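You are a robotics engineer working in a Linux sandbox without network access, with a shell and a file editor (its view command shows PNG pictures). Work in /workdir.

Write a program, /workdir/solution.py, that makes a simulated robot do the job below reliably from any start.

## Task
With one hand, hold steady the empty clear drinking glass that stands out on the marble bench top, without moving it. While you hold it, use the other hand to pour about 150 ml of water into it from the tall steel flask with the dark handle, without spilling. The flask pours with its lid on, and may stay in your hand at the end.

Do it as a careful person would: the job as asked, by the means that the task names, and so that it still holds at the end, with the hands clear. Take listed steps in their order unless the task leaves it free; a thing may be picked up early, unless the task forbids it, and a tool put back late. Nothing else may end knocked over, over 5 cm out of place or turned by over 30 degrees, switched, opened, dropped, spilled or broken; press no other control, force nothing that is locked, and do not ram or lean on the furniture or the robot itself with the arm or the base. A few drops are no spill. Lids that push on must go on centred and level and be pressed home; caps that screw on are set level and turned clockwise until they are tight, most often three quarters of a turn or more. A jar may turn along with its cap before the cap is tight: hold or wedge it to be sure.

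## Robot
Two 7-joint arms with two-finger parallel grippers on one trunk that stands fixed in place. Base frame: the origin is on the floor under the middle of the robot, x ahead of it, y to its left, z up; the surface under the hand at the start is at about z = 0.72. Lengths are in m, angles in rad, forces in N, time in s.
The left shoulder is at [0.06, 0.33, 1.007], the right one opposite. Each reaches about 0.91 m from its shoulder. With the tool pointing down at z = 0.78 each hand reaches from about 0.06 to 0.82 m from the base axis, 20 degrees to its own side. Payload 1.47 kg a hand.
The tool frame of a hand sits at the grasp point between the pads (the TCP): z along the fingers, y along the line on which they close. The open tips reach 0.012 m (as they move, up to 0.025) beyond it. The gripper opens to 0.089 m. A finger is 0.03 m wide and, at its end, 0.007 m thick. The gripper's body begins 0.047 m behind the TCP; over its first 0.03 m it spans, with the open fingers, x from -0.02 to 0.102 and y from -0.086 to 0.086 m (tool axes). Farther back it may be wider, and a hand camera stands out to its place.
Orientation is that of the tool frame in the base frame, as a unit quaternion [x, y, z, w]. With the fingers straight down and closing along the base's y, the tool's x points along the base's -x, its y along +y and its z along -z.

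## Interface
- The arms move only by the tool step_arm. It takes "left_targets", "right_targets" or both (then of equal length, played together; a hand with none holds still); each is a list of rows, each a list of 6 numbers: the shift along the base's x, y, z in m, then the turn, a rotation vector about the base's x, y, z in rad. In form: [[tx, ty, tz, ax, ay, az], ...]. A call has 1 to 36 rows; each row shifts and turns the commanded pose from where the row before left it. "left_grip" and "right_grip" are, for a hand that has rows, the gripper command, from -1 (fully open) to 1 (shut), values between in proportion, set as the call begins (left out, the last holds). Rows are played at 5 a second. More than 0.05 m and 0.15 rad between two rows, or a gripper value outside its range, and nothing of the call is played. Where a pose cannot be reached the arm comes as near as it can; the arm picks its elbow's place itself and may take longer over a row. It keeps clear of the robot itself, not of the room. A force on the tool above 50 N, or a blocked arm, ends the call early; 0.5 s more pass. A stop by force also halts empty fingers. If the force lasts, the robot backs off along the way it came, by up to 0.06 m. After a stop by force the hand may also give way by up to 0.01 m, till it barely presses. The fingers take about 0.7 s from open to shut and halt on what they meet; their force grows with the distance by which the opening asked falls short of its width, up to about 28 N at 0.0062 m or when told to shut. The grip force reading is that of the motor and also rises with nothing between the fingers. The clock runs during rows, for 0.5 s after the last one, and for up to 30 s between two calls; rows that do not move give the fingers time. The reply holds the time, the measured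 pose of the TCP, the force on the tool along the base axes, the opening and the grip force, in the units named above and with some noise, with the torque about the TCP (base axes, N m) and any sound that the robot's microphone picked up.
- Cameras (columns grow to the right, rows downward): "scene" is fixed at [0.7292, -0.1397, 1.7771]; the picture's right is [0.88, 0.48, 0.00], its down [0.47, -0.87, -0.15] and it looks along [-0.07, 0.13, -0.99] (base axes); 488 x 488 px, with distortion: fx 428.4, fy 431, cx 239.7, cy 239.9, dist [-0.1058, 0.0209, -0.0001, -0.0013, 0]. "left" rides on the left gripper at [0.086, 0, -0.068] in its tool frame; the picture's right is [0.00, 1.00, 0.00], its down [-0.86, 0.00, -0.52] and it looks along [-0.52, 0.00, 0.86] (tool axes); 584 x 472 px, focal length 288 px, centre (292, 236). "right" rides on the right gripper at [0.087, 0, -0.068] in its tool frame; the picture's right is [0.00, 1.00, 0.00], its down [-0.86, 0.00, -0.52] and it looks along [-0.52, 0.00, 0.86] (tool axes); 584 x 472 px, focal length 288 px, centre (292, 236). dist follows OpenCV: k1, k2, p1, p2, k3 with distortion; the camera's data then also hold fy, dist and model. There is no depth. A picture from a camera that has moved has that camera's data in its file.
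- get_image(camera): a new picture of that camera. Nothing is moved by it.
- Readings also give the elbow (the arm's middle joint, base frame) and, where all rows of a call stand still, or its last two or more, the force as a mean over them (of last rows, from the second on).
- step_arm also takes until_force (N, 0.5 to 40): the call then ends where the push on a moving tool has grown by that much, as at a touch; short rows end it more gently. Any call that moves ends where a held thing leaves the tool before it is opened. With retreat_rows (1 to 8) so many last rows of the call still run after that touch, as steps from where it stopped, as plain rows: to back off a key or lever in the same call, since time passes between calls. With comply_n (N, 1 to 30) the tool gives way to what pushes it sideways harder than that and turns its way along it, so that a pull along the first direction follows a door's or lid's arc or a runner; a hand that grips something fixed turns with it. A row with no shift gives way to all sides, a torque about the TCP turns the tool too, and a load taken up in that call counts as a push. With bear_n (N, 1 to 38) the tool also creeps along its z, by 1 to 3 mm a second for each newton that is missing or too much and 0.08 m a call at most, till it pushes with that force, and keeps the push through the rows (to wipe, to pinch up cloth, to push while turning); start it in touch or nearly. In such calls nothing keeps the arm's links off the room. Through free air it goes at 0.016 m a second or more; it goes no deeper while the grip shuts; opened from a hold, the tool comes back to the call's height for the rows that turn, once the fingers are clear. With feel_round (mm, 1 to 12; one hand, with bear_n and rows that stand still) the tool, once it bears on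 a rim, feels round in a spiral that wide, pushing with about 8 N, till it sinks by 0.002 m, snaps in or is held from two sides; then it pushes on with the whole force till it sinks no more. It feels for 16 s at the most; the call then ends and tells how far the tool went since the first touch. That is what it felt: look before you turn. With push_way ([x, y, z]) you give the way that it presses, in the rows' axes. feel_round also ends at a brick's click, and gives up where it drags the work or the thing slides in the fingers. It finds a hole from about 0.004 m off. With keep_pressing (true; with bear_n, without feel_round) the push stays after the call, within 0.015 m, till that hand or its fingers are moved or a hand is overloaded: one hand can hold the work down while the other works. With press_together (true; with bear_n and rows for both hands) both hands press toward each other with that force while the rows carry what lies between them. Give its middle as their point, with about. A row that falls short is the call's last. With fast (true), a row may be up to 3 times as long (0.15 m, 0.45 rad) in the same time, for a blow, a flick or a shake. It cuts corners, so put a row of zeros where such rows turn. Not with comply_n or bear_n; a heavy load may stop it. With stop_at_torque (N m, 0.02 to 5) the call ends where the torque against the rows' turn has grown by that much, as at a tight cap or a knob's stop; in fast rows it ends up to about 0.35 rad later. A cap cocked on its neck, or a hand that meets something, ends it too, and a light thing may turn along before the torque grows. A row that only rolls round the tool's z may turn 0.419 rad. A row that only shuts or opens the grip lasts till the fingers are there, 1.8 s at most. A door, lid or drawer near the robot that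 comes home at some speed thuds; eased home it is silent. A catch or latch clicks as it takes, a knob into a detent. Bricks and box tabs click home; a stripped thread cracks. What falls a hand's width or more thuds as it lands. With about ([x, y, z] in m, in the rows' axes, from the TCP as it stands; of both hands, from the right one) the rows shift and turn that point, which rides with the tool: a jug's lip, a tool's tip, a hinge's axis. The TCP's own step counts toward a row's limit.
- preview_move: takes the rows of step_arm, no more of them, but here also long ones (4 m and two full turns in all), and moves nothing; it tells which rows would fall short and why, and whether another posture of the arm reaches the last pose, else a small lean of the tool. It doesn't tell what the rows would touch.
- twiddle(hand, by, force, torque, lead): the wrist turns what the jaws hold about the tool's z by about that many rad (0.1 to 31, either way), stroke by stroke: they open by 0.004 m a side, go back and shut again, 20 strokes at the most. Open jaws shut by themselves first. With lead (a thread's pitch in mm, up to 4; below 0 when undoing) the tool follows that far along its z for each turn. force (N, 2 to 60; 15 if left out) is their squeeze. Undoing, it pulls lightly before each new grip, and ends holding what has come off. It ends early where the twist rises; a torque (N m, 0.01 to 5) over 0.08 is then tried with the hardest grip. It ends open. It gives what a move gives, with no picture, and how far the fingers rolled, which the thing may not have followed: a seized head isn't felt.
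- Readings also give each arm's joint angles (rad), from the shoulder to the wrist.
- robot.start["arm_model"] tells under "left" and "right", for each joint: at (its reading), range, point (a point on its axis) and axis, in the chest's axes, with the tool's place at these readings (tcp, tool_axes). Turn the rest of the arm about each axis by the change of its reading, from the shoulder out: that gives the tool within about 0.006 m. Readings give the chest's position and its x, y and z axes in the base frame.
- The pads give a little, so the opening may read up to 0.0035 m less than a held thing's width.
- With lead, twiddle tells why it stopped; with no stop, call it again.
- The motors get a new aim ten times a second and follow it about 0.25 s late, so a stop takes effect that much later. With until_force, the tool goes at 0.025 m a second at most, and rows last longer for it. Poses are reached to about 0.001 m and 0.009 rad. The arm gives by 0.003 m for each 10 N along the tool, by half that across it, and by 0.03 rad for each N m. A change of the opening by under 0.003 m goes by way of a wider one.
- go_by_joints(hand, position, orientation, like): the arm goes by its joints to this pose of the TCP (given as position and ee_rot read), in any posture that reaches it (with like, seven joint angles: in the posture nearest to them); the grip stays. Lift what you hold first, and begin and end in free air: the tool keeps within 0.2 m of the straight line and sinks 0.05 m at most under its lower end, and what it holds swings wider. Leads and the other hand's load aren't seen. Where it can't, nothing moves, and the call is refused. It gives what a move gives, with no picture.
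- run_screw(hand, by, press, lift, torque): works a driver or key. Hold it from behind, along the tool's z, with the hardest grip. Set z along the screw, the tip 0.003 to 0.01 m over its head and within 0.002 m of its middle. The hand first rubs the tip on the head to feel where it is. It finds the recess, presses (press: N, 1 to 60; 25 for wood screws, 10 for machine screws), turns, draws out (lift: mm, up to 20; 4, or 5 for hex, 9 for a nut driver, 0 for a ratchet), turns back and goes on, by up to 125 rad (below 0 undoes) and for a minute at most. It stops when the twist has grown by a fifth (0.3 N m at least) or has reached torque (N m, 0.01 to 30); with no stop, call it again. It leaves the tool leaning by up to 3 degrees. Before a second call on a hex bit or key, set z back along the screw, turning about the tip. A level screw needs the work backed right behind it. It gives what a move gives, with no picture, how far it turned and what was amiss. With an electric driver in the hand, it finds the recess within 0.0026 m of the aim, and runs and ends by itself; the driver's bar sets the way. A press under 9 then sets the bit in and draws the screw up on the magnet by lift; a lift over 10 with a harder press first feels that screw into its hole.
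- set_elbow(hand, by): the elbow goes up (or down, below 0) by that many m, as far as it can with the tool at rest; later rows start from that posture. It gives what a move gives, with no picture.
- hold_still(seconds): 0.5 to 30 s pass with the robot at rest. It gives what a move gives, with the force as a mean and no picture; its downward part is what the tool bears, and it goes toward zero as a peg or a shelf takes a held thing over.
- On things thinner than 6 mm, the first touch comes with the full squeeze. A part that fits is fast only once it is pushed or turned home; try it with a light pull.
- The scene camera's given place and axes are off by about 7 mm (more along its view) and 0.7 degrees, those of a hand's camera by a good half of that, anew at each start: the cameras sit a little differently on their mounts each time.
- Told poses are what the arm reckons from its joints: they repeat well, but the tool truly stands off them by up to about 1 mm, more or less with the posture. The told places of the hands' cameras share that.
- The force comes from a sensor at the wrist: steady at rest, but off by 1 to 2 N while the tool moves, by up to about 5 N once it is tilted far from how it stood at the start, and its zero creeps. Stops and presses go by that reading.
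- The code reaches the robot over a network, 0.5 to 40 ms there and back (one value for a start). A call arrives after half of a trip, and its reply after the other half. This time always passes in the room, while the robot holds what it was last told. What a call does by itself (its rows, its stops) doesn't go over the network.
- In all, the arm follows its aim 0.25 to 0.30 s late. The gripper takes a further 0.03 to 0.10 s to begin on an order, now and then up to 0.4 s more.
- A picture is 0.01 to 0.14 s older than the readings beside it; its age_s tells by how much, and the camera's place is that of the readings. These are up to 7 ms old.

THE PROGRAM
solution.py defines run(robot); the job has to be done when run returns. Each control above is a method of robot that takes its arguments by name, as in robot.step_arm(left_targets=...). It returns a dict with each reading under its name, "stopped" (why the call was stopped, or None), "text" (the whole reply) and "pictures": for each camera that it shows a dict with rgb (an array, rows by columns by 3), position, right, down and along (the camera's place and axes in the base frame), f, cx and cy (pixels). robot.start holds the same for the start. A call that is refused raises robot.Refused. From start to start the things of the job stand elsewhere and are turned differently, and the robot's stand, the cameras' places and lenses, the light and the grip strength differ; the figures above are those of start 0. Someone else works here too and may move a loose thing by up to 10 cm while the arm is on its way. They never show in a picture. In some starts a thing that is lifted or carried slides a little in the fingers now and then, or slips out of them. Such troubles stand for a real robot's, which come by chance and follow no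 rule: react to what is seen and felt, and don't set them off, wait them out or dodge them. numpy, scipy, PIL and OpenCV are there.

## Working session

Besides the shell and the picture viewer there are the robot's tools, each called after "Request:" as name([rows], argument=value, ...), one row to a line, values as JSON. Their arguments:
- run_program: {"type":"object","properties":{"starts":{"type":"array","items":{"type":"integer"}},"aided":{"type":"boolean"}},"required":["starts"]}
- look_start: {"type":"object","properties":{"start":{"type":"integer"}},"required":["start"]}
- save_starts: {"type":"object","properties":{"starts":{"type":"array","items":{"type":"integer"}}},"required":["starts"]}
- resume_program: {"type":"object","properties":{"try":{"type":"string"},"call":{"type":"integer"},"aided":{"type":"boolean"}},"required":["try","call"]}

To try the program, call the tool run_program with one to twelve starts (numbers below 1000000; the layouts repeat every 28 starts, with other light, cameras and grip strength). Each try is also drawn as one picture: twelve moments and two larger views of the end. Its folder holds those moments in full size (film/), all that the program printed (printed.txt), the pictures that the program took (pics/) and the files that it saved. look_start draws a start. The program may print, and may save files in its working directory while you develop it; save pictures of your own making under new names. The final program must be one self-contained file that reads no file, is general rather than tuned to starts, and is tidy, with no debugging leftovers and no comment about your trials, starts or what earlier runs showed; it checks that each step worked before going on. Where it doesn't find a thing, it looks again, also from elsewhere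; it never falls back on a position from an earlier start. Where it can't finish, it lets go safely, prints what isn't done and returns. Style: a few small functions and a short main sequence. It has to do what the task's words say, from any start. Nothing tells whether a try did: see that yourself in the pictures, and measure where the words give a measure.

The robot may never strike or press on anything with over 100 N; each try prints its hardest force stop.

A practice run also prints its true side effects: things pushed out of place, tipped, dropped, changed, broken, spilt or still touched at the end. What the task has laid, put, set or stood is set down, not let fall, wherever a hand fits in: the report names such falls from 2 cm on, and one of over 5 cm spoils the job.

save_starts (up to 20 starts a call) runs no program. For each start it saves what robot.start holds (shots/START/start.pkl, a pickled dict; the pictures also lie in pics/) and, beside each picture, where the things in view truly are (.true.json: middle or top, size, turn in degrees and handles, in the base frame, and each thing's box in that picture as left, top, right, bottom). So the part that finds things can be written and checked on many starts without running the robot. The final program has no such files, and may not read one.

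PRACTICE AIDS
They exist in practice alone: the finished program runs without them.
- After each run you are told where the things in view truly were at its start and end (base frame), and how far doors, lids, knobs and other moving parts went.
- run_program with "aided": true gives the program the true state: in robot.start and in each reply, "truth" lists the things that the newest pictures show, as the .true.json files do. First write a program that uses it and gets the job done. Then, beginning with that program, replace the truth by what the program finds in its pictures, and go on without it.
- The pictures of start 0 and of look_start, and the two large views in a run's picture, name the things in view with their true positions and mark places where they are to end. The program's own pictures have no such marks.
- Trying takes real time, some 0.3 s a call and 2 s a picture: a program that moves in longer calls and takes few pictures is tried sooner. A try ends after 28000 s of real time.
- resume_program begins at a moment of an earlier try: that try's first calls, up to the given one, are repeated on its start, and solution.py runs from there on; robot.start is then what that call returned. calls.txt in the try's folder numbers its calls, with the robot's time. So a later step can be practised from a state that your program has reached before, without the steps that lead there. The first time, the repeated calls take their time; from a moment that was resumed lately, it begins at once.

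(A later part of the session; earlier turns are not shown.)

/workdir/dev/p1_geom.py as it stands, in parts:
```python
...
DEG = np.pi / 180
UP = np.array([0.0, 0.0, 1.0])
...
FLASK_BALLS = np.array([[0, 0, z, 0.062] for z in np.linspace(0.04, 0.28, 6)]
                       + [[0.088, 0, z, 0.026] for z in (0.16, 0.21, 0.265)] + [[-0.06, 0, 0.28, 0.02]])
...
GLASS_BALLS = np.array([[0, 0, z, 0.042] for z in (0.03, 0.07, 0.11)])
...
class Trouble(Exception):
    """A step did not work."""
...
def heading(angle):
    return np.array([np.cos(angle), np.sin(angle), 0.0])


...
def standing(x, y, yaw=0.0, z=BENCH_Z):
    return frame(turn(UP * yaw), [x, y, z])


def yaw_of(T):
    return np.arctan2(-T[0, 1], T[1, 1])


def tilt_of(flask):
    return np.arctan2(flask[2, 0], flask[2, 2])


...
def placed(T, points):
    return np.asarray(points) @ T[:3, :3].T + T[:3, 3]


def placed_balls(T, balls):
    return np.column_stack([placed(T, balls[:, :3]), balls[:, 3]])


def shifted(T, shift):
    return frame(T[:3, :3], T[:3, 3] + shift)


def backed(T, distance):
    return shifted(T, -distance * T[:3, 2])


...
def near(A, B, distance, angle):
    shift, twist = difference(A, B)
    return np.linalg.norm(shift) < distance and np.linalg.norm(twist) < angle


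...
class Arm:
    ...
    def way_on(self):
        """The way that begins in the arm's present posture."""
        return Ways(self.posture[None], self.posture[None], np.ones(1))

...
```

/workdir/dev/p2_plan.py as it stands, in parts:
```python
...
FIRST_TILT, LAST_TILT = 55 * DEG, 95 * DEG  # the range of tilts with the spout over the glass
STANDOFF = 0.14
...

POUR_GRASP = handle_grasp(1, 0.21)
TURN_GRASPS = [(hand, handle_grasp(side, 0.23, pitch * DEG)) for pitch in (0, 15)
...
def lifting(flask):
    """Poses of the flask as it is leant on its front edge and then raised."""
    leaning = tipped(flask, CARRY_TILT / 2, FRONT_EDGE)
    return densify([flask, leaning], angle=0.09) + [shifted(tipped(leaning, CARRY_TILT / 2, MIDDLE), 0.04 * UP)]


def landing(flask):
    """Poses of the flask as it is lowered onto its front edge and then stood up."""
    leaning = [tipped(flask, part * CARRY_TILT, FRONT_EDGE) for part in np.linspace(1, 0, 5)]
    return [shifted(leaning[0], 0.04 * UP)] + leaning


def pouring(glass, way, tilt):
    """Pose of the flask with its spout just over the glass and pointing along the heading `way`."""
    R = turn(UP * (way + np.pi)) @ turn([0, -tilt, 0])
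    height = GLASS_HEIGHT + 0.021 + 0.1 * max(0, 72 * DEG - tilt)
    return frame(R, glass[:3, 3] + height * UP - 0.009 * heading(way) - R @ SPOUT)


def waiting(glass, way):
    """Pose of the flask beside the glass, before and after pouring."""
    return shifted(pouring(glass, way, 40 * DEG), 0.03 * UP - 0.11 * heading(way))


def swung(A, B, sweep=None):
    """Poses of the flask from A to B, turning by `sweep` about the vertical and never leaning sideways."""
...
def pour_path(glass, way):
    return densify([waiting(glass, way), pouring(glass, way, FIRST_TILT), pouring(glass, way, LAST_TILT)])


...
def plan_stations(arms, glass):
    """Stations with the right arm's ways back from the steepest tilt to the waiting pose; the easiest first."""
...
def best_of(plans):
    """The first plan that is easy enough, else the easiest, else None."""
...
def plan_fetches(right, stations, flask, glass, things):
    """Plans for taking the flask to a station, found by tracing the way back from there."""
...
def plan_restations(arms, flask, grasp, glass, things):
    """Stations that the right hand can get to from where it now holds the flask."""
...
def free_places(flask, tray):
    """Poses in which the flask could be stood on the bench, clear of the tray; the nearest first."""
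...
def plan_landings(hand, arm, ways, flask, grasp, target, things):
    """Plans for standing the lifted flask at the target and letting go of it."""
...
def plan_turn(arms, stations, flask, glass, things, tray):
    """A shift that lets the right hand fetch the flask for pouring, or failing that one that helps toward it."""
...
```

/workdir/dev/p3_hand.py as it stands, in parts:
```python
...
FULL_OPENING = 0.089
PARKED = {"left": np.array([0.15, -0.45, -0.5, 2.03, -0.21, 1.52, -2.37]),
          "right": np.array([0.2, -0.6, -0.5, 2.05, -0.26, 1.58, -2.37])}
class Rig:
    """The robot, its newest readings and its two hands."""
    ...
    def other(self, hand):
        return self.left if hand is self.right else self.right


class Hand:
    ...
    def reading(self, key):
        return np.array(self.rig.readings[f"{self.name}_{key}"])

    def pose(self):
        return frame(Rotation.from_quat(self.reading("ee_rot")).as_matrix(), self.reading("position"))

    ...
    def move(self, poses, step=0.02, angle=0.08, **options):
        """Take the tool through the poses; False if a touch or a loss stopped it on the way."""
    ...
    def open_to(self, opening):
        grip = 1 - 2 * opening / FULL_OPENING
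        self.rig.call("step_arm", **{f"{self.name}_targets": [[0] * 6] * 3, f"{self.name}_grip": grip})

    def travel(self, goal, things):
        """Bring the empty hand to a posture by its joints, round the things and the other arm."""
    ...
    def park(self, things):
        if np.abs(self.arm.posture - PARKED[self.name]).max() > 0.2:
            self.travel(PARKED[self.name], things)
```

```bash
cd /workdir/dev; sed -i 's/\[0.15, -0.45,/[0.0, -0.45,/' p3_hand.py
cat > a1.py <<'EOF'

import pickle
np.set_printoptions(precision=3, suppress=True, linewidth=200)
LOG = []
def fs(F): return f'({F[0,3]:.3f},{F[1,3]:.3f},{F[2,3]:.3f},y{yaw_of(F)/DEG:.0f},t{tilt_of(F)/DEG:.0f})'

class Scene:
    def __init__(self, rig):
        self.rig = rig
        self.flask = self.glass = None
        self.take(rig.robot.start['truth'])
        self.tray = self.glass[:2, 3] + (0.011, 0.007)
    def take(self, truth):
        T = {t['name']: t for t in truth}
        if 'steel flask' in T and T['steel flask']['tilt'] < 2:
            f = T['steel flask']; y = f['yaw'] * DEG
            xy = T['flask lid']['centre'][:2] if 'flask lid' in T else (np.array(f['centre']) - 0.016 * heading(y))[:2]
            self.flask = standing(*xy, y)
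        if 'drinking glass' in T:
            self.glass = standing(*T['drinking glass']['centre'][:2], 0, 0.724)
        return T
    def see(self, camera, tag, **extra):
        r = self.rig.robot.get_image(camera=camera)
        T = self.take(r['truth'])
        LOG.append(dict(tag=tag, camera=camera, picture=r['pictures'][camera], truth=T, flask=self.flask, glass=self.glass,
                        readings={k: v for k, v in self.rig.readings.items() if k not in ('pictures', 'truth')}, **extra))
        f, g = T.get('steel flask'), T.get('drinking glass')
        print(f"  [{self.rig.readings['clock']:.0f}] {camera} {tag}: flask", f and (f['centre'], f['yaw'], f['tilt']), 'glass', g and (g['centre'], g['tilt']))
        return T
    def balls(self):
        return np.vstack([placed_balls(self.flask, FLASK_BALLS), placed_balls(self.glass, GLASS_BALLS)])

def feel(hand, tag, grasp=None):
    hand.rig.call('hold_still', seconds=0.6)
    print(f"  [{hand.rig.readings['clock']:.0f}] {tag} F {hand.reading('mean force')} M {hand.reading('moment')} w {hand.reading('width')} {hand.reading('grip_force')}",
          '' if grasp is None else f"expect {placed(hand.pose() @ np.linalg.inv(grasp), [0.016, 0, 0.146])} {fs(hand.pose() @ np.linalg.inv(grasp))}")

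def take_flask(rig, hand, scene, grasp, posture):
    hand.travel(posture, scene.balls())
    hand.open_to(0.034)
    planned = scene.flask
    scene.see('scene', 'flask standoff')
    for distance in (0.07, 0.03, 0):
        scene.see(hand.name, 'flask', grasp=grasp)
        if not near(scene.flask, planned, 0.025, 12 * DEG):
            print('FLASK MOVED', fs(planned), fs(scene.flask), 'next distance', distance)
            hand.move([backed(planned @ grasp, STANDOFF)])
            return False
        if not hand.move([backed(scene.flask @ grasp, distance)], step=0.01, until_force=6): print('STOP', rig.readings['stopped'])
    scene.see(hand.name, 'flask', grasp=grasp)
    hand.open_to(0)
    feel(hand, 'shut', grasp)
    scene.see(hand.name, 'held', grasp=grasp)
    if not hand.move([f @ grasp for f in lifting(scene.flask)], step=0.01, angle=0.04): print('STOP', rig.readings['stopped'])
    feel(hand, 'lifted', grasp)
    scene.see(hand.name, 'held', grasp=grasp)
    return True

def put_flask(rig, hand, scene, grasp, target, sweep=None):
    sinking = landing(target)
    if not hand.move([f @ grasp for f in swung(hand.aim @ np.linalg.inv(grasp), sinking[0], sweep)]): print('STOP', rig.readings['stopped'])
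    feel(hand, 'over target', grasp)
    scene.see(hand.name, 'held', grasp=grasp)
    touched = not hand.move([shifted(sinking[1], -0.02 * UP) @ grasp], step=0.004, until_force=4)
    drop = (hand.aim @ np.linalg.inv(grasp))[2, 3] - sinking[1][2, 3]
    feel(hand, f'touch {touched} {drop:.4f}', grasp)
    hand.move([shifted(f, drop * UP) @ grasp for f in sinking[2:]], step=0.01, angle=0.04)
    feel(hand, 'stood', grasp)
    hand.open_to(0.034)
    hand.move([backed(hand.aim, STANDOFF)])
    scene.see(hand.name, 'flask', grasp=grasp)
    print('put', fs(target), fs(scene.flask))

def fetch_flask(rig, scene):
    for _ in range(6):
        stations = plan_stations(rig.arms, scene.glass)
        glass = placed_balls(scene.glass, GLASS_BALLS)
        parked = {name: arm.balls(PARKED[name][None])[0] for name, arm in rig.arms.items()}
        things = {"left": np.vstack([glass, parked["right"]]), "right": np.vstack([glass, parked["left"]])}
        fetch = best_of(plan_fetches(rig.right.arm, stations, scene.flask, scene.glass, things["right"]))
        shift = None if fetch and fetch.ease > 0.3 else plan_turn(rig.arms, stations, scene.flask, scene.glass, things, scene.tray)
        if shift and (not fetch or shift.ease > fetch.ease + 0.25):
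            print('turn', shift.hand, f'{shift.ease - 0.15:.2f}', fs(scene.flask), fs(shift.target), round(shift.sweep / DEG))
            hand = rig.hands[shift.hand]
            rig.other(hand).park(scene.balls())
            if take_flask(rig, hand, scene, shift.grasp, shift.posture):
                put_flask(rig, hand, scene, shift.grasp, shift.target, shift.sweep)
        elif fetch:
            print('fetch', f'{fetch.ease:.2f}', fs(scene.flask), round(fetch.station.way / DEG), fetch.posture)
            rig.left.park(scene.balls())
            if take_flask(rig, rig.right, scene, POUR_GRASP, fetch.posture):
                return fetch.station
        else:
            raise Trouble('no plan')
    raise Trouble('too many')

def run(robot):
    rig = Rig(robot); scene = Scene(rig); right, left = rig.right, rig.left; G = POUR_GRASP
    print('start', fs(scene.flask), fs(scene.glass))
    call = rig.call
    def loud(control, **kw):
        ok = call(control, **kw)
        odd = [l for l in rig.readings['text'].split('\n') if not l.startswith(('left_', 'right_', 'clock', 'chest', 'truth'))]
        if not ok or any(w in rig.readings['text'] for w in ('sound', 'leant', 'reach', 'slid', 'slip')): print('  !!', control, rig.readings['stopped'], [o[:200] for o in odd[:4]])
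        return ok
    rig.call = loud
    try:
        glass0 = scene.glass
        station = fetch_flask(rig, scene); home = scene.flask
        held = lambda: right.aim @ np.linalg.inv(G)
        for _ in range(4):
            if not near(scene.glass, glass0, 0.02, 1):
                print('GLASS MOVED', fs(glass0), fs(scene.glass)); glass0 = scene.glass
                station = best_of(plan_restations(rig.arms, held(), G, scene.glass, np.vstack([left.balls(), placed_balls(scene.glass, GLASS_BALLS)])))
                if not station: raise Trouble('no restation')
            print('station', round(station.ease, 2), round(station.way / DEG), round(np.arctan2(station.hold[1, 2], station.hold[0, 2]) / DEG))
            right.move([f @ G for f in swung(held(), waiting(scene.glass, station.way))])
            feel(right, 'waiting', G); scene.see('right', 'held', grasp=G)
            left.travel(station.posture, np.vstack([placed_balls(held(), FLASK_BALLS), placed_balls(scene.glass, GLASS_BALLS)]))
            scene.see('scene', 'glass standoff')
            for distance in (0.07, 0.03, 0):
                scene.see('left', 'glass')
                if not near(scene.glass, glass0, 0.02, 1):
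                    left.move([backed(glass0 @ station.hold, STANDOFF)]); print('moved at', distance)
                    break
                left.move([backed(scene.glass @ station.hold, distance)], step=0.01, until_force=5)
            else:
                break
        scene.see('left', 'glass')
        left.open_to(0.0623); feel(left, 'glass held'); scene.see('left', 'glass held')
        glass = scene.glass
        right.move([pouring(glass, station.way, FIRST_TILT) @ G], step=0.01, angle=0.05)
        feel(right, 'first', G); scene.see('right', 'held', grasp=G); scene.see('left', 'pour', tilt=55)
        last = 55
        for tilt in (70, 76, 79, 81, 82, 83, 84, 85, 85.5):
            right.move([pouring(glass, station.way, t * DEG) @ G for t in np.linspace(last, tilt, 3)], step=0.01, angle=0.02); last = tilt
            if tilt > 80:
                scene.see('left', 'flow', tilt=tilt); rig.call('hold_still', seconds=1.5)
            feel(right, f'tilt {tilt}', G); scene.see('left', 'pour', tilt=tilt)
        scene.see('right', 'held', grasp=G)
        right.move([f @ G for f in pour_path(glass, station.way)[::-1] if tilt_of(f) < 75 * DEG], step=0.01, angle=0.06)
        feel(right, 'back', G); scene.see('left', 'full')
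        left.open_to(FULL_OPENING); left.move([backed(left.aim, STANDOFF)]); scene.see('left', 'after')
        left.park(np.vstack([placed_balls(held(), FLASK_BALLS), placed_balls(scene.glass, GLASS_BALLS)]))
        things = np.vstack([left.balls(), placed_balls(scene.glass, GLASS_BALLS)])
        plan = best_of(p for t in [home] + free_places(held(), scene.tray) for p in plan_landings('right', right.arm, right.arm.way_on(), held(), G, t, things))
        if plan: put_flask(rig, right, scene, G, plan.target, plan.sweep)
    except Trouble as e:
        print('TROUBLE', e, rig.readings['text'])
    finally:
        pickle.dump(LOG, open('log.pkl', 'wb'))
EOF
cat p1_geom.py p2_plan.py p3_hand.py a1.py > ../solution.py; python -c "import ast;ast.parse(open('/workdir/solution.py').read())"
```

```text
(no output)
```

Request:
run_program(starts=[1,2], aided=true)

```text
start 1: the program ran to its end; ended at 213 s after 159 calls; force stops 0; side effects: glass was pushed out of place; picture: runs/010_start1/film.png
truly, at the start (base frame, m): drinking glass middle [0.736, 0.045, 0.79], turned -90.0 degrees; steel flask middle [0.63, -0.183, 0.866], turned 31.0 degrees; flask lid middle [0.617, -0.191, 1.012], turned 31.0 degrees
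truly, at the end (base frame, m): drinking glass middle [0.85, 0.019, 0.79], turned -89.0 degrees; steel flask middle [0.51, -0.198, 0.866], turned -14.0 degrees; flask lid middle [0.495, -0.195, 1.012], turned -14.0 degrees
.939], -72.0, 81) glass ([0.85, 0.019, 0.79], 0)
  [165] left flow: flask ([0.895, -0.149, 0.941], -73.0, 82) glass ([0.85, 0.019, 0.79], 0)
  [168] tilt 84 F [ -1.06   1.28 -13.66] M [ 0.83  0.11 -0.25] w 0.0104 27.6 expect [ 0.89  -0.139  0.947] (0.926,-0.278,0.916,y-75,t84)
  [168] left pour: flask ([0.895, -0.149, 0.942], -74.0, 82) glass ([0.85, 0.019, 0.79], 0)
  [169] left flow: flask ([0.894, -0.148, 0.944], -71.0, 83) glass ([0.85, 0.019, 0.79], 0)
  [172] tilt 85 F [ -1.08   1.28 -13.19] M [ 0.8   0.08 -0.23] w 0.0104 27.4 expect [ 0.89  -0.138  0.949] (0.926,-0.277,0.920,y-75,t85)
  [172] left pour: flask ([0.895, -0.149, 0.944], -71.0, 83) glass ([0.85, 0.019, 0.79], 0)
  [174] left flow: flask ([0.895, -0.147, 0.946], -72.0, 84) glass ([0.85, 0.019, 0.79], 0)
  [177] tilt 85.5 F [ -1.22   0.99 -12.56] M [ 0.77  0.14 -0.2 ] w 0.0104 27.9 expect [ 0.89  -0.137  0.95 ] (0.926,-0.277,0.923,y-75,t86)
  [177] left pour: flask ([0.895, -0.148, 0.946], -73.0, 84) glass ([0.85, 0.019, 0.79], 0)
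  [177] right held: flask ([0.895, -0.148, 0.946], -73.0, 84) glass ([0.85, 0.019, 0.79], 0)
  [184] back F [ -1.19   0.9  -12.56] M [-0.15 -0.1  -0.18] w 0.0101 27.7 expect [ 0.921 -0.255  0.906] (0.940,-0.335,0.784,y-75,t41)
  [184] left full: flask ([0.925, -0.261, 0.894], -75.0, 40) glass ([0.85, 0.019, 0.79], 0)
  [188] left after: flask ([0.925, -0.26, 0.894], -75.0, 40) glass ([0.85, 0.019, 0.79], 0)
  [200] over target F [  0.05  -0.29 -12.43] M [-0.13 -0.65  0.01] w 0.0101 28.3 expect [ 0.458 -0.195  0.917] (0.493,-0.205,0.774,y-14,t20)
  [200] right held: flask ([0.461, -0.194, 0.903], -14.0, 20) glass ([0.85, 0.019, 0.79], 0)
  !! step_arm stopped in row 8 (right hand): the force on the tool changed by as much as was asked; the commanded pose now lies on the row's line, as far along as the tool got ["right joints allow a turn about the tool's z of: [5.76, -1.571]", "stopped in row 8 (right hand): the force on the tool changed by as much as was asked; the commanded pose now lies on the row's line, as far along as the tool got"]
  [204] touch True 0.0127 F [ -0.2   -0.51 -10.93] M [-0.12 -0.69 -0.09] w 0.0101 28.2 expect [ 0.457 -0.195  0.893] (0.491,-0.205,0.751,y-14,t20)
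  [208] stood F [ 2.01  0.35 -0.38] M [-0.08 -0.6  -0.13] w 0.0101 27.7 expect [ 0.511 -0.206  0.882] (0.496,-0.202,0.736,y-14,t0)
  [213] right flask: flask ([0.51, -0.198, 0.866], -14.0, 0) glass ([0.85, 0.019, 0.79], 0)
put (0.495,-0.202,0.720,y-14,t0) (0.495,-0.195,0.720,y-14,t0)

start 2: the program ran to its end; ended at 128 s after 96 calls; force stops 0; side effects: none; picture: runs/010_start2/film.png
truly, at the start (base frame, m): drinking glass middle [0.786, 0.131, 0.79], turned -90.0 degrees; steel flask middle [0.758, -0.174, 0.866], turned -148.0 degrees; flask lid middle [0.771, -0.166, 1.012], turned -148.0 degrees
truly, at the end (base frame, m): drinking glass middle [0.785, 0.131, 0.79], turned -90.0 degrees; steel flask middle [0.763, -0.175, 0.866], turned -150.0 degrees; flask lid middle [0.776, -0.168, 1.012], turned -150.0 degrees; white tray middle [0.797, 0.138, 0.729], turned -90.0 degrees
sk ([0.83, -0.032, 0.944], -76.0, 81) glass ([0.785, 0.131, 0.79], 0)
  [80] left flow: flask ([0.83, -0.03, 0.947], -76.0, 82) glass ([0.785, 0.131, 0.79], 0)
  [83] tilt 84 F [  0.25  -0.14 -12.86] M [0.7  0.25 0.03] w 0.01 25.7 expect [ 0.828 -0.025  0.951] (0.865,-0.163,0.919,y-75,t84)
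  [83] left pour: flask ([0.83, -0.03, 0.947], -77.0, 82) glass ([0.785, 0.131, 0.79], 0)
  [85] left flow: flask ([0.829, -0.029, 0.95], -75.0, 83) glass ([0.785, 0.131, 0.79], 0)
  [88] tilt 85 F [  0.53   0.1  -12.15] M [0.65 0.25 0.01] w 0.01 25.9 expect [ 0.827 -0.023  0.954] (0.864,-0.162,0.925,y-75,t85)
  [88] left pour: flask ([0.83, -0.029, 0.95], -76.0, 83) glass ([0.785, 0.131, 0.79], 0)
  [89] left flow: flask ([0.829, -0.028, 0.951], -77.0, 84) glass ([0.785, 0.131, 0.79], 0)
  [92] tilt 85.5 F [  0.44  -0.33 -11.89] M [0.64 0.25 0.06] w 0.01 26.0 expect [ 0.827 -0.022  0.955] (0.865,-0.161,0.926,y-75,t85)
  [92] left pour: flask ([0.829, -0.028, 0.951], -77.0, 84) glass ([0.785, 0.131, 0.79], 0)
  [92] right held: flask ([0.829, -0.028, 0.951], -77.0, 84) glass ([0.785, 0.131, 0.79], 0)
  [100] back F [  0.29   0.   -11.84] M [-0.22  0.04  0.03] w 0.01 26.3 expect [ 0.859 -0.14   0.911] (0.881,-0.220,0.789,y-75,t40)
  [100] left full: flask ([0.861, -0.147, 0.899], -76.0, 39) glass ([0.785, 0.131, 0.79], 0)
  [104] left after: flask ([0.861, -0.147, 0.899], -76.0, 39) glass ([0.785, 0.131, 0.79], 0)
  [115] over target F [  0.02   0.13 -11.77] M [-0.26  0.59 -0.03] w 0.01 25.8 expect [ 0.804 -0.146  0.918] (0.774,-0.165,0.775,y-148,t20)
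  [115] right held: flask ([0.801, -0.149, 0.902], -148.0, 19) glass ([0.785, 0.131, 0.79], 0)
  !! step_arm stopped in row 9 (right hand): the force on the tool changed by as much as was asked; the commanded pose now lies on the row's line, as far along as the tool got ["right joints allow a turn about the tool's z of: [2.094, -4.712]", "stopped in row 9 (right hand): the force on the tool changed by as much as was asked; the commanded pose now lies on the row's line, as far along as the tool got"]
  [119] touch True 0.0146 F [-0.92 -0.23 -8.46] M [-0.37  0.49  0.  ] w 0.01 26.2 expect [ 0.804 -0.146  0.895] (0.775,-0.165,0.752,y-148,t20)
  [123] stood F [ 0.25 -1.03  0.12] M [-0.17  0.3  -0.08] w 0.01 25.8 expect [ 0.758 -0.175  0.883] (0.772,-0.166,0.737,y-148,t-0)
  [128] right flask: flask ([0.763, -0.175, 0.866], -150.0, 0) glass ([0.785, 0.131, 0.79], 0)
put (0.771,-0.166,0.720,y-148,t0) (0.776,-0.168,0.720,y-150,t0)
```

```bash
cd /workdir; cut -c1-260 runs/010_start1/printed.txt | head -75; ls -la runs/010_start1; cut -c1-220 runs/010_start2/printed.txt | head -40
```

```text
start (0.617,-0.191,0.720,y31,t0) (0.736,0.045,0.724,y-0,t0)
turn left 0.55 (0.617,-0.191,0.720,y31,t0) (0.500,-0.200,0.720,y-15,t0) -46
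  [12] scene flask standoff: flask ([0.63, -0.183, 0.866], 31.0, 0) glass ([0.736, 0.045, 0.79], 0)
  [12] left flask: flask ([0.63, -0.183, 0.866], 31.0, 0) glass ([0.736, 0.045, 0.79], 0)
  [15] left flask: flask ([0.63, -0.183, 0.866], 31.0, 0) glass ([0.736, 0.045, 0.79], 0)
  [18] left flask: flask ([0.63, -0.183, 0.866], 31.0, 0) glass ([0.736, 0.045, 0.79], 0)
  [20] left flask: flask ([0.63, -0.183, 0.866], 31.0, 0) glass ([0.736, 0.045, 0.79], 0)
  [22] shut F [1.36 0.81 0.15] M [ 0.21 -0.33  0.05] w 0.0101 27.9 expect [ 0.633 -0.182  0.865] (0.621,-0.189,0.719,y31,t1)
  [22] left held: flask ([0.63, -0.183, 0.866], 31.0, 0) glass ([0.736, 0.045, 0.79], 0)
  [27] lifted F [ -0.08  -0.09 -12.55] M [ 0.48 -0.51 -0.01] w 0.0101 28.0 expect [ 0.608 -0.197  0.918] (0.637,-0.179,0.775,y31,t20)
  [27] left held: flask ([0.607, -0.199, 0.919], 31.0, 19) glass ([0.736, 0.045, 0.79], 0)
  [33] over target F [ -0.27   0.01 -12.13] M [ 0.06 -0.72  0.04] w 0.0101 28.3 expect [ 0.463 -0.192  0.92 ] (0.497,-0.202,0.777,y-15,t20)
  [33] left held: flask ([0.461, -0.192, 0.92], -15.0, 19) glass ([0.736, 0.045, 0.79], 0)
  !! step_arm stopped in row 14 (left hand): the force on the tool changed by as much as was asked; the commanded pose now lies on the row's line, as far along as the tool got ["left joints allow a turn about the tool's z of: [0.524, -5.585]", "stopped in row 
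  [38] touch True -0.0014 F [ 0.89 -0.09 -8.62] M [-0.03 -0.66 -0.02] w 0.0101 28.0 expect [ 0.463 -0.191  0.879] (0.496,-0.201,0.736,y-15,t20)
  [42] stood F [-1.41 -0.88 -2.62] M [-0.07 -0.39  0.06] w 0.0101 27.6 expect [ 0.515 -0.204  0.866] (0.499,-0.200,0.720,y-15,t0)
  [47] left flask: flask ([0.51, -0.206, 0.866], -14.0, 0) glass ([0.736, 0.045, 0.79], 0)
put (0.500,-0.200,0.720,y-15,t0) (0.495,-0.202,0.720,y-14,t0)
fetch 0.90 (0.495,-0.202,0.720,y-14,t0) 120 [-1.696  1.606  1.422  2.001 -0.02   1.018 -1.712]
  [60] scene flask standoff: flask ([0.51, -0.206, 0.866], -14.0, 0) glass ([0.736, 0.045, 0.79], 0)
  [60] right flask: flask ([0.51, -0.206, 0.866], -14.0, 0) glass ([0.736, 0.045, 0.79], 0)
  [64] right flask: flask ([0.51, -0.206, 0.866], -14.0, 0) glass ([0.736, 0.045, 0.79], 0)
  [66] right flask: flask ([0.51, -0.206, 0.866], -14.0, 0) glass ([0.736, 0.045, 0.79], 0)
  [68] right flask: flask ([0.51, -0.206, 0.866], -14.0, 0) glass ([0.736, 0.045, 0.79], 0)
  [70] shut F [ 1.12 -0.85 -1.47] M [ 0.13 -0.53 -0.05] w 0.0101 28.0 expect [ 0.512 -0.206  0.865] (0.498,-0.202,0.719,y-14,t1)
  [70] right held: flask ([0.51, -0.206, 0.866], -14.0, 0) glass ([0.736, 0.045, 0.79], 0)
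  [76] lifted F [ -0.21  -0.66 -13.89] M [-0.12 -0.75 -0.02] w 0.0101 28.2 expect [ 0.484 -0.199  0.919] (0.518,-0.207,0.776,y-14,t20)
  [76] right held: flask ([0.485, -0.198, 0.913], -14.0, 19) glass ([0.736, 0.045, 0.79], 0)
station 0.9 120 0
  [82] waiting F [ -0.71   0.71 -14.17] M [-0.07 -0.21 -0.16] w 0.0101 28.0 expect [ 0.875 -0.198  0.909] (0.916,-0.269,0.787,y-60,t40)
  [82] right held: flask ([0.879, -0.201, 0.899], -60.0, 39) glass ([0.736, 0.045, 0.79], 0)
  [87] scene glass standoff: flask ([0.88, -0.201, 0.899], -60.0, 39) glass ([0.736, 0.045, 0.79], 0)
  [87] left glass: flask ([0.88, -0.201, 0.899], -60.0, 39) glass ([0.736, 0.045, 0.79], 0)
  [90] left glass: flask ([0.88, -0.201, 0.899], -60.0, 39) glass ([0.736, 0.045, 0.79], 0)
  !! step_arm stopped in row 4 (left hand): the force on the tool changed by as much as was asked; the commanded pose now lies on the row's line, as far along as the tool got ["left joints allow a turn about the tool's z of: [2.269, -3.665]", "stopped in row 4
  [93] left glass: flask ([0.88, -0.202, 0.896], -60.0, 39) glass ([0.757, 0.045, 0.79], 0)
moved at 0
GLASS MOVED (0.736,0.045,0.724,y-0,t0) (0.757,0.045,0.724,y-0,t0)
station 0.74 105 -15
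  [100] waiting F [ -1.32   1.19 -14.39] M [-0.12 -0.15 -0.23] w 0.0101 28.4 expect [ 0.829 -0.227  0.908] (0.848,-0.307,0.786,y-75,t40)
  [100] right held: flask ([0.831, -0.231, 0.899], -75.0, 39) glass ([0.757, 0.045, 0.79], 0)
  [101] scene glass standoff: flask ([0.832, -0.231, 0.899], -75.0, 39) glass ([0.757, 0.045, 0.79], 0)
  [101] left glass: flask ([0.832, -0.231, 0.899], -75.0, 39) glass ([0.757, 0.045, 0.79], 0)
  [104] left glass: flask ([0.832, -0.231, 0.899], -75.0, 39) glass ([0.757, 0.045, 0.79], 0)
  [107] left glass: flask ([0.831, -0.231, 0.899], -75.0, 39) glass ([0.779, 0.039, 0.79], 0)
moved at 0
GLASS MOVED (0.757,0.045,0.724,y-0,t0) (0.779,0.039,0.724,y-0,t0)
station 0.74 105 -15
  [111] waiting F [ -1.36   1.22 -14.14] M [-0.13 -0.13 -0.23] w 0.0101 28.0 expect [ 0.85  -0.233  0.908] (0.870,-0.312,0.786,y-75,t40)
  [111] right held: flask ([0.853, -0.237, 0.898], -75.0, 39) glass ([0.779, 0.039, 0.79], 0)
  [112] scene glass standoff: flask ([0.853, -0.237, 0.899], -75.0, 39) glass ([0.779, 0.039, 0.79], 0)
  [112] left glass: flask ([0.853, -0.237, 0.899], -75.0, 39) glass ([0.779, 0.039, 0.79], 0)
  [116] left glass: flask ([0.853, -0.237, 0.899], -75.0, 39) glass ([0.779, 0.039, 0.79], 0)
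  [118] left glass: flask ([0.853, -0.237, 0.899], -75.0, 39) glass ([0.8, 0.034, 0.79], 0)
moved at 0
GLASS MOVED (0.779,0.039,0.724,y-0,t0) (0.800,0.034,0.724,y-0,t0)
station 0.9 105 -15
  [123] waiting F [ -1.24   1.41 -14.05] M [-0.14 -0.11 -0.24] w 0.0101 28.2 expect [ 0.871 -0.238  0.908] (0.891,-0.318,0.787,y-75,t40)
  [123] right held: flask ([0.874, -0.242, 0.899], -75.0, 39) glass ([0.8, 0.034, 0.79], 0)
  [124] scene glass standoff: flask ([0.874, -0.242, 0.899], -75.0, 39) glass ([0.8, 0.034, 0.79], 0)
  [124] left glass: flask ([0.874, -0.242, 0.899], -75.0, 39) glass ([0.8, 0.034, 0.79], 0)
  [127] left glass: flask ([0.874, -0.242, 0.899], -75.0, 39) glass ([0.8, 0.034, 0.79], 0)
  !! step_arm stopped in row 3 (left hand): the force on the tool changed by as much as was asked; the commanded pose now lies on the row's line, as far along as the tool got ["left joints allow a turn about the tool's z of: [3.316, -5.061]", "stopped in row 3
  [129] left glass: flask ([0.874, -0.243, 0.897], -75.0, 39) glass ([0.805, 0.032, 0.79], 0)
  [132] left glass: flask ([0.874, -0.243, 0.896], -75.0, 39) glass ([0.85, 0.019, 0.79], 1)
  [134] glass held F [-0.63 -0.06  0.12] M [-0.01 -0.05  0.02] w 0.0619 0.1 
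  [134] left glass held: flask ([0.874, -0.243, 0.896], -75.0, 39) glass ([0.85, 0.019, 0.79], 0)
  [139] first F [ -1.39   1.35 -13.82] M [ 0.26  0.01 -0.26] w 0.0101 27.9 expect [ 0.894 -0.155  0.892] (0.921,-0.262,0.795,y-75,t55)
  [139] right held: flask ([0.899, -0.163, 0.882], -75.0, 54) glass ([0.85, 0.019, 0.79], 0)
  [139] left pour: flask ([0.899, -0.163, 0.882], -75.0, 54) glass ([0.85, 0.019, 0.79], 0)
  [144] tilt 70 F [ -1.15   1.09 -13.96] M [ 0.64  0.1  -0.28] w 0.0101 27.7 expect [ 0.894 -0.152  0.911] (0.926,-0.280,0.846,y-75,t70)
  [144] left pour: flask ([0.899, -0.162, 0.904], -75.0, 69) glass ([0.85, 0.019, 0.79], 0)
  [147] tilt 76 F [ -1.36   1.16 -14.09] M [ 0.78  0.12 -0.19] w 0.0101 28.2 expect [ 0.893 -0.148  0.924] (0.927,-0.281,0.874,y-75,t76)
  [147] left pour: flask ([0.897, -0.158, 0.918], -74.0, 75) glass ([0.85, 0.019, 0.79], 0)
  [150] tilt 79 F [ -1.02   1.41 -14.26] M [ 0.81  0.11 -0.25] w 0.0101 27.6 expect [ 0.892 -0.145  0.932] (0.927,-0.281,0.889,y-75,t79)
total 49228
drwxr-xr-x  4 agent agent     4096 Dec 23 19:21 .
drwxr-xr-x 11 agent agent     4096 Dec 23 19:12 ..
-rw-r--r--  1 agent agent     3349 Jan  1  1970 calls.txt
drwxr-xr-x  2 agent agent     4096 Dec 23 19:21 film
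-rw-r--r--  1 agent agent  1216767 Jan  1  1970 film.png
-rw-r--r--  1 agent agent 49116704 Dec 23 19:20 log.pkl
drwxr-xr-x  2 agent agent     4096 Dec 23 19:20 pics
-rw-r--r--  1 agent agent    11377 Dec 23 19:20 printed.txt
-rw-r--r--  1 agent agent    35042 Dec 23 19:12 solution.py
start (0.771,-0.166,0.720,y-148,t0) (0.786,0.131,0.724,y-0,t0)
fetch 0.79 (0.771,-0.166,0.720,y-148,t0) 105 [ 1.679  1.726 -1.531  1.552  0.135  1.133  1.617]
  [12] scene flask standoff: flask ([0.758, -0.174, 0.866], -148.0, 0) glass ([0.786, 0.131, 0.79], 0)
  [12] right flask: flask ([0.758, -0.174, 0.866], -148.0, 0) glass ([0.786, 0.131, 0.79], 0)
  [15] right flask: flask ([0.758, -0.174, 0.866], -148.0, 0) glass ([0.786, 0.131, 0.79], 0)
  [17] right flask: flask ([0.758, -0.174, 0.866], -148.0, 0) glass ([0.786, 0.131, 0.79], 0)
  [19] right flask: flask ([0.758, -0.174, 0.866], -148.0, 0) glass ([0.786, 0.131, 0.79], 0)
  [22] shut F [-1.17 -0.45 -0.42] M [-0.39  0.42 -0.02] w 0.01 26.6 expect [ 0.757 -0.176  0.865] (0.769,-0.169,0.719,y-148,t1)
  [22] right held: flask ([0.758, -0.174, 0.866], -148.0, 0) glass ([0.786, 0.131, 0.79], 0)
  [27] lifted F [  0.21  -0.17 -12.63] M [-0.28  0.71 -0.01] w 0.01 25.4 expect [ 0.78  -0.161  0.918] (0.750,-0.179,0.775,y-148,t20)
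  [27] right held: flask ([0.783, -0.161, 0.918], -148.0, 19) glass ([0.786, 0.131, 0.79], 0)
station 0.9 105 0
  [34] waiting F [  0.47  -0.31 -12.86] M [-0.23  0.04  0.1 ] w 0.01 26.3 expect [ 0.859 -0.14   0.912] (0.880,-0.219,0.790,y-75,t40)
  [34] right held: flask ([0.861, -0.142, 0.905], -75.0, 39) glass ([0.786, 0.131, 0.79], 0)
  [39] scene glass standoff: flask ([0.86, -0.142, 0.906], -75.0, 39) glass ([0.786, 0.131, 0.79], 0)
  [39] left glass: flask ([0.86, -0.142, 0.905], -75.0, 39) glass ([0.786, 0.131, 0.79], 0)
  [42] left glass: flask ([0.86, -0.143, 0.905], -75.0, 39) glass ([0.786, 0.131, 0.79], 0)
  [45] left glass: flask ([0.86, -0.143, 0.905], -75.0, 39) glass ([0.786, 0.131, 0.79], 0)
  [46] left glass: flask ([0.86, -0.143, 0.905], -75.0, 39) glass ([0.786, 0.131, 0.79], 0)
  [49] glass held F [0.87 0.6  0.82] M [ 0.03 -0.03 -0.02] w 0.0684 17.5 
  [49] left glass held: flask ([0.86, -0.143, 0.905], -75.0, 39) glass ([0.785, 0.131, 0.79], 0)
  [54] first F [  0.45  -0.18 -13.02] M [0.15 0.1  0.06] w 0.01 25.4 expect [ 0.832 -0.041  0.898] (0.861,-0.147,0.800,y-75,t55)
  [54] right held: flask ([0.834, -0.044, 0.892], -75.0, 54) glass ([0.785, 0.131, 0.79], 0)
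  [54] left pour: flask ([0.834, -0.044, 0.892], -75.0, 54) glass ([0.785, 0.131, 0.79], 0)
  [59] tilt 70 F [  0.43  -0.18 -13.01] M [0.49 0.23 0.04] w 0.01 26.0 expect [ 0.832 -0.038  0.915] (0.866,-0.164,0.849,y-75,t70)
  [59] left pour: flask ([0.834, -0.042, 0.91], -76.0, 68) glass ([0.785, 0.131, 0.79], 0)
  [62] tilt 76 F [  0.52  -0.01 -12.98] M [0.62 0.22 0.04] w 0.01 25.5 expect [ 0.83  -0.033  0.929] (0.866,-0.166,0.877,y-75,t75)
  [62] left pour: flask ([0.832, -0.038, 0.924], -77.0, 74) glass ([0.785, 0.131, 0.79], 0)
  [65] tilt 79 F [  0.36   0.06 -13.03] M [0.66 0.27 0.01] w 0.01 25.5 expect [ 0.829 -0.031  0.937] (0.865,-0.166,0.892,y-75,t78)
  [65] left pour: flask ([0.831, -0.036, 0.933], -77.0, 77) glass ([0.785, 0.131, 0.79], 0)
  [66] left flow: flask ([0.831, -0.033, 0.938], -76.0, 79) glass ([0.785, 0.131, 0.79], 0)
  [70] tilt 81 F [  0.7   -0.11 -13.11] M [0.7  0.25 0.07] w 0.01 25.5 expect [ 0.829 -0.028  0.942] (0.866,-0.164,0.902,y-75,t80)
  [70] left pour: flask ([0.831, -0.033, 0.938], -76.0, 79) glass ([0.785, 0.131, 0.79], 0)
  [71] left flow: flask ([0.832, -0.032, 0.941], -77.0, 80) glass ([0.785, 0.131, 0.79], 0)
  [74] tilt 82 F [  0.53  -0.13 -13.26] M [0.71 0.25 0.06] w 0.01 26.1 expect [ 0.829 -0.027  0.945] (0.866,-0.165,0.908,y-75,t82)
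  [74] left pour: flask ([0.832, -0.033, 0.941], -77.0, 80) glass ([0.785, 0.131, 0.79], 0)
  [75] left flow: flask ([0.83, -0.031, 0.944], -76.0, 81) glass ([0.785, 0.131, 0.79], 0)
  [78] tilt 83 F [  0.4   -0.12 -13.  ] M [0.72 0.28 0.05] w 0.01 25.4 expect [ 0.828 -0.026  0.948] (0.865,-0.164,0.914,y-75,t83)
  [78] left pour: flask ([0.83, -0.032, 0.944], -76.0, 81) glass ([0.785, 0.131, 0.79], 0)
  [80] left flow: flask ([0.83, -0.03, 0.947], -76.0, 82) glass ([0.785, 0.131, 0.79], 0)
```

View /workdir/runs/010_start1/film.png

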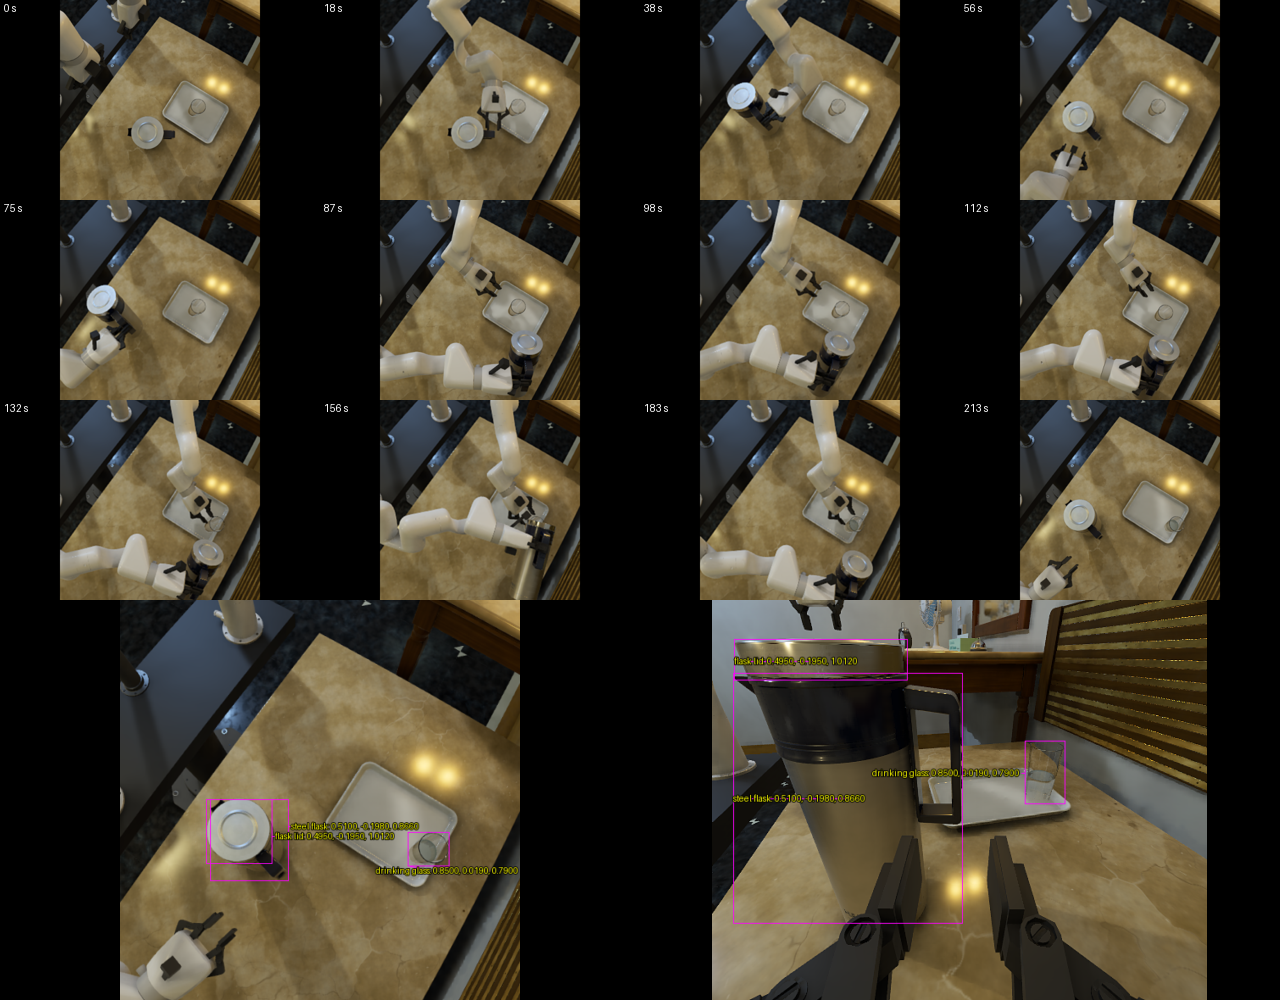

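```bash
cd /workdir/dev; sed -i 's/POUR_GRASP = handle_grasp(1, 0.21)/POUR_GRASP = handle_grasp(1, 0.198)/' p2_plan.py
python - <<'EOF'
s=open('a1.py').read()
s=s.replace("            left.travel(station.posture","            left.open_to(FULL_OPENING)\n            left.travel(station.posture")
s=s.replace('''        print(f"  [{self.rig.readings['clock']:.0f}] {camera} {tag}: flask", f and (f['centre'], f['yaw'], f['tilt']), 'glass', g and (g['centre'], g['tilt']))
''','''        off = ''
        if f and self.holder:
            E = self.holder[0].pose() @ np.linalg.inv(self.holder[1])
            off = f"inhand {np.round(1000 * E[:3, :3].T @ (f['centre'] - placed(E, [0.016, 0, 0.146])))} dtilt {f['tilt'] - tilt_of(E) / DEG:.1f}"
        print(f"  [{self.rig.readings['clock']:.0f}] {camera} {tag}: flask", f and (f['centre'], f['yaw'], f['tilt']), 'glass', g and (g['centre'][:2], g['tilt']), off)
''')
s=s.replace("self.flask = self.glass = None","self.flask = self.glass = self.holder = None")
s=s.replace("    feel(hand, 'shut', grasp)\n","    feel(hand, 'shut', grasp); scene.holder = (hand, grasp)\n")
s=s.replace("    feel(hand, 'stood', grasp)\n","    feel(hand, 'stood', grasp); scene.holder = None\n")
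s=s.replace('''          '' if grasp is None else f"expect {placed(hand.pose() @ np.linalg.inv(grasp), [0.016, 0, 0.146])} {fs(hand.pose() @ np.linalg.inv(grasp))}")''',")")
s=s.replace("(70, 76, 79, 81, 82, 83, 84, 85, 85.5)","(70, 78, 81, 82.5, 84, 85, 86)")
s=s.replace("            if tilt > 80:\n                scene.see('left', 'flow', tilt=tilt); rig","            if tilt > 80:\n                if tilt in (82.5, 85): scene.see('left', 'flow', tilt=tilt)\n                rig")
s=s.replace("[o[:200] for o in odd[:4]]","[o[:200] for o in odd[1:4] if not o.startswith('stopped')]").replace("rig.readings['stopped'], [o","(rig.readings['stopped'] or '')[:90], [o")
open('a1.py','w').write(s)
EOF
cat p1_geom.py p2_plan.py p3_hand.py a1.py > ../solution.py; python -c "import ast;ast.parse(open('/workdir/solution.py').read())"
```

```text
(no output)
```

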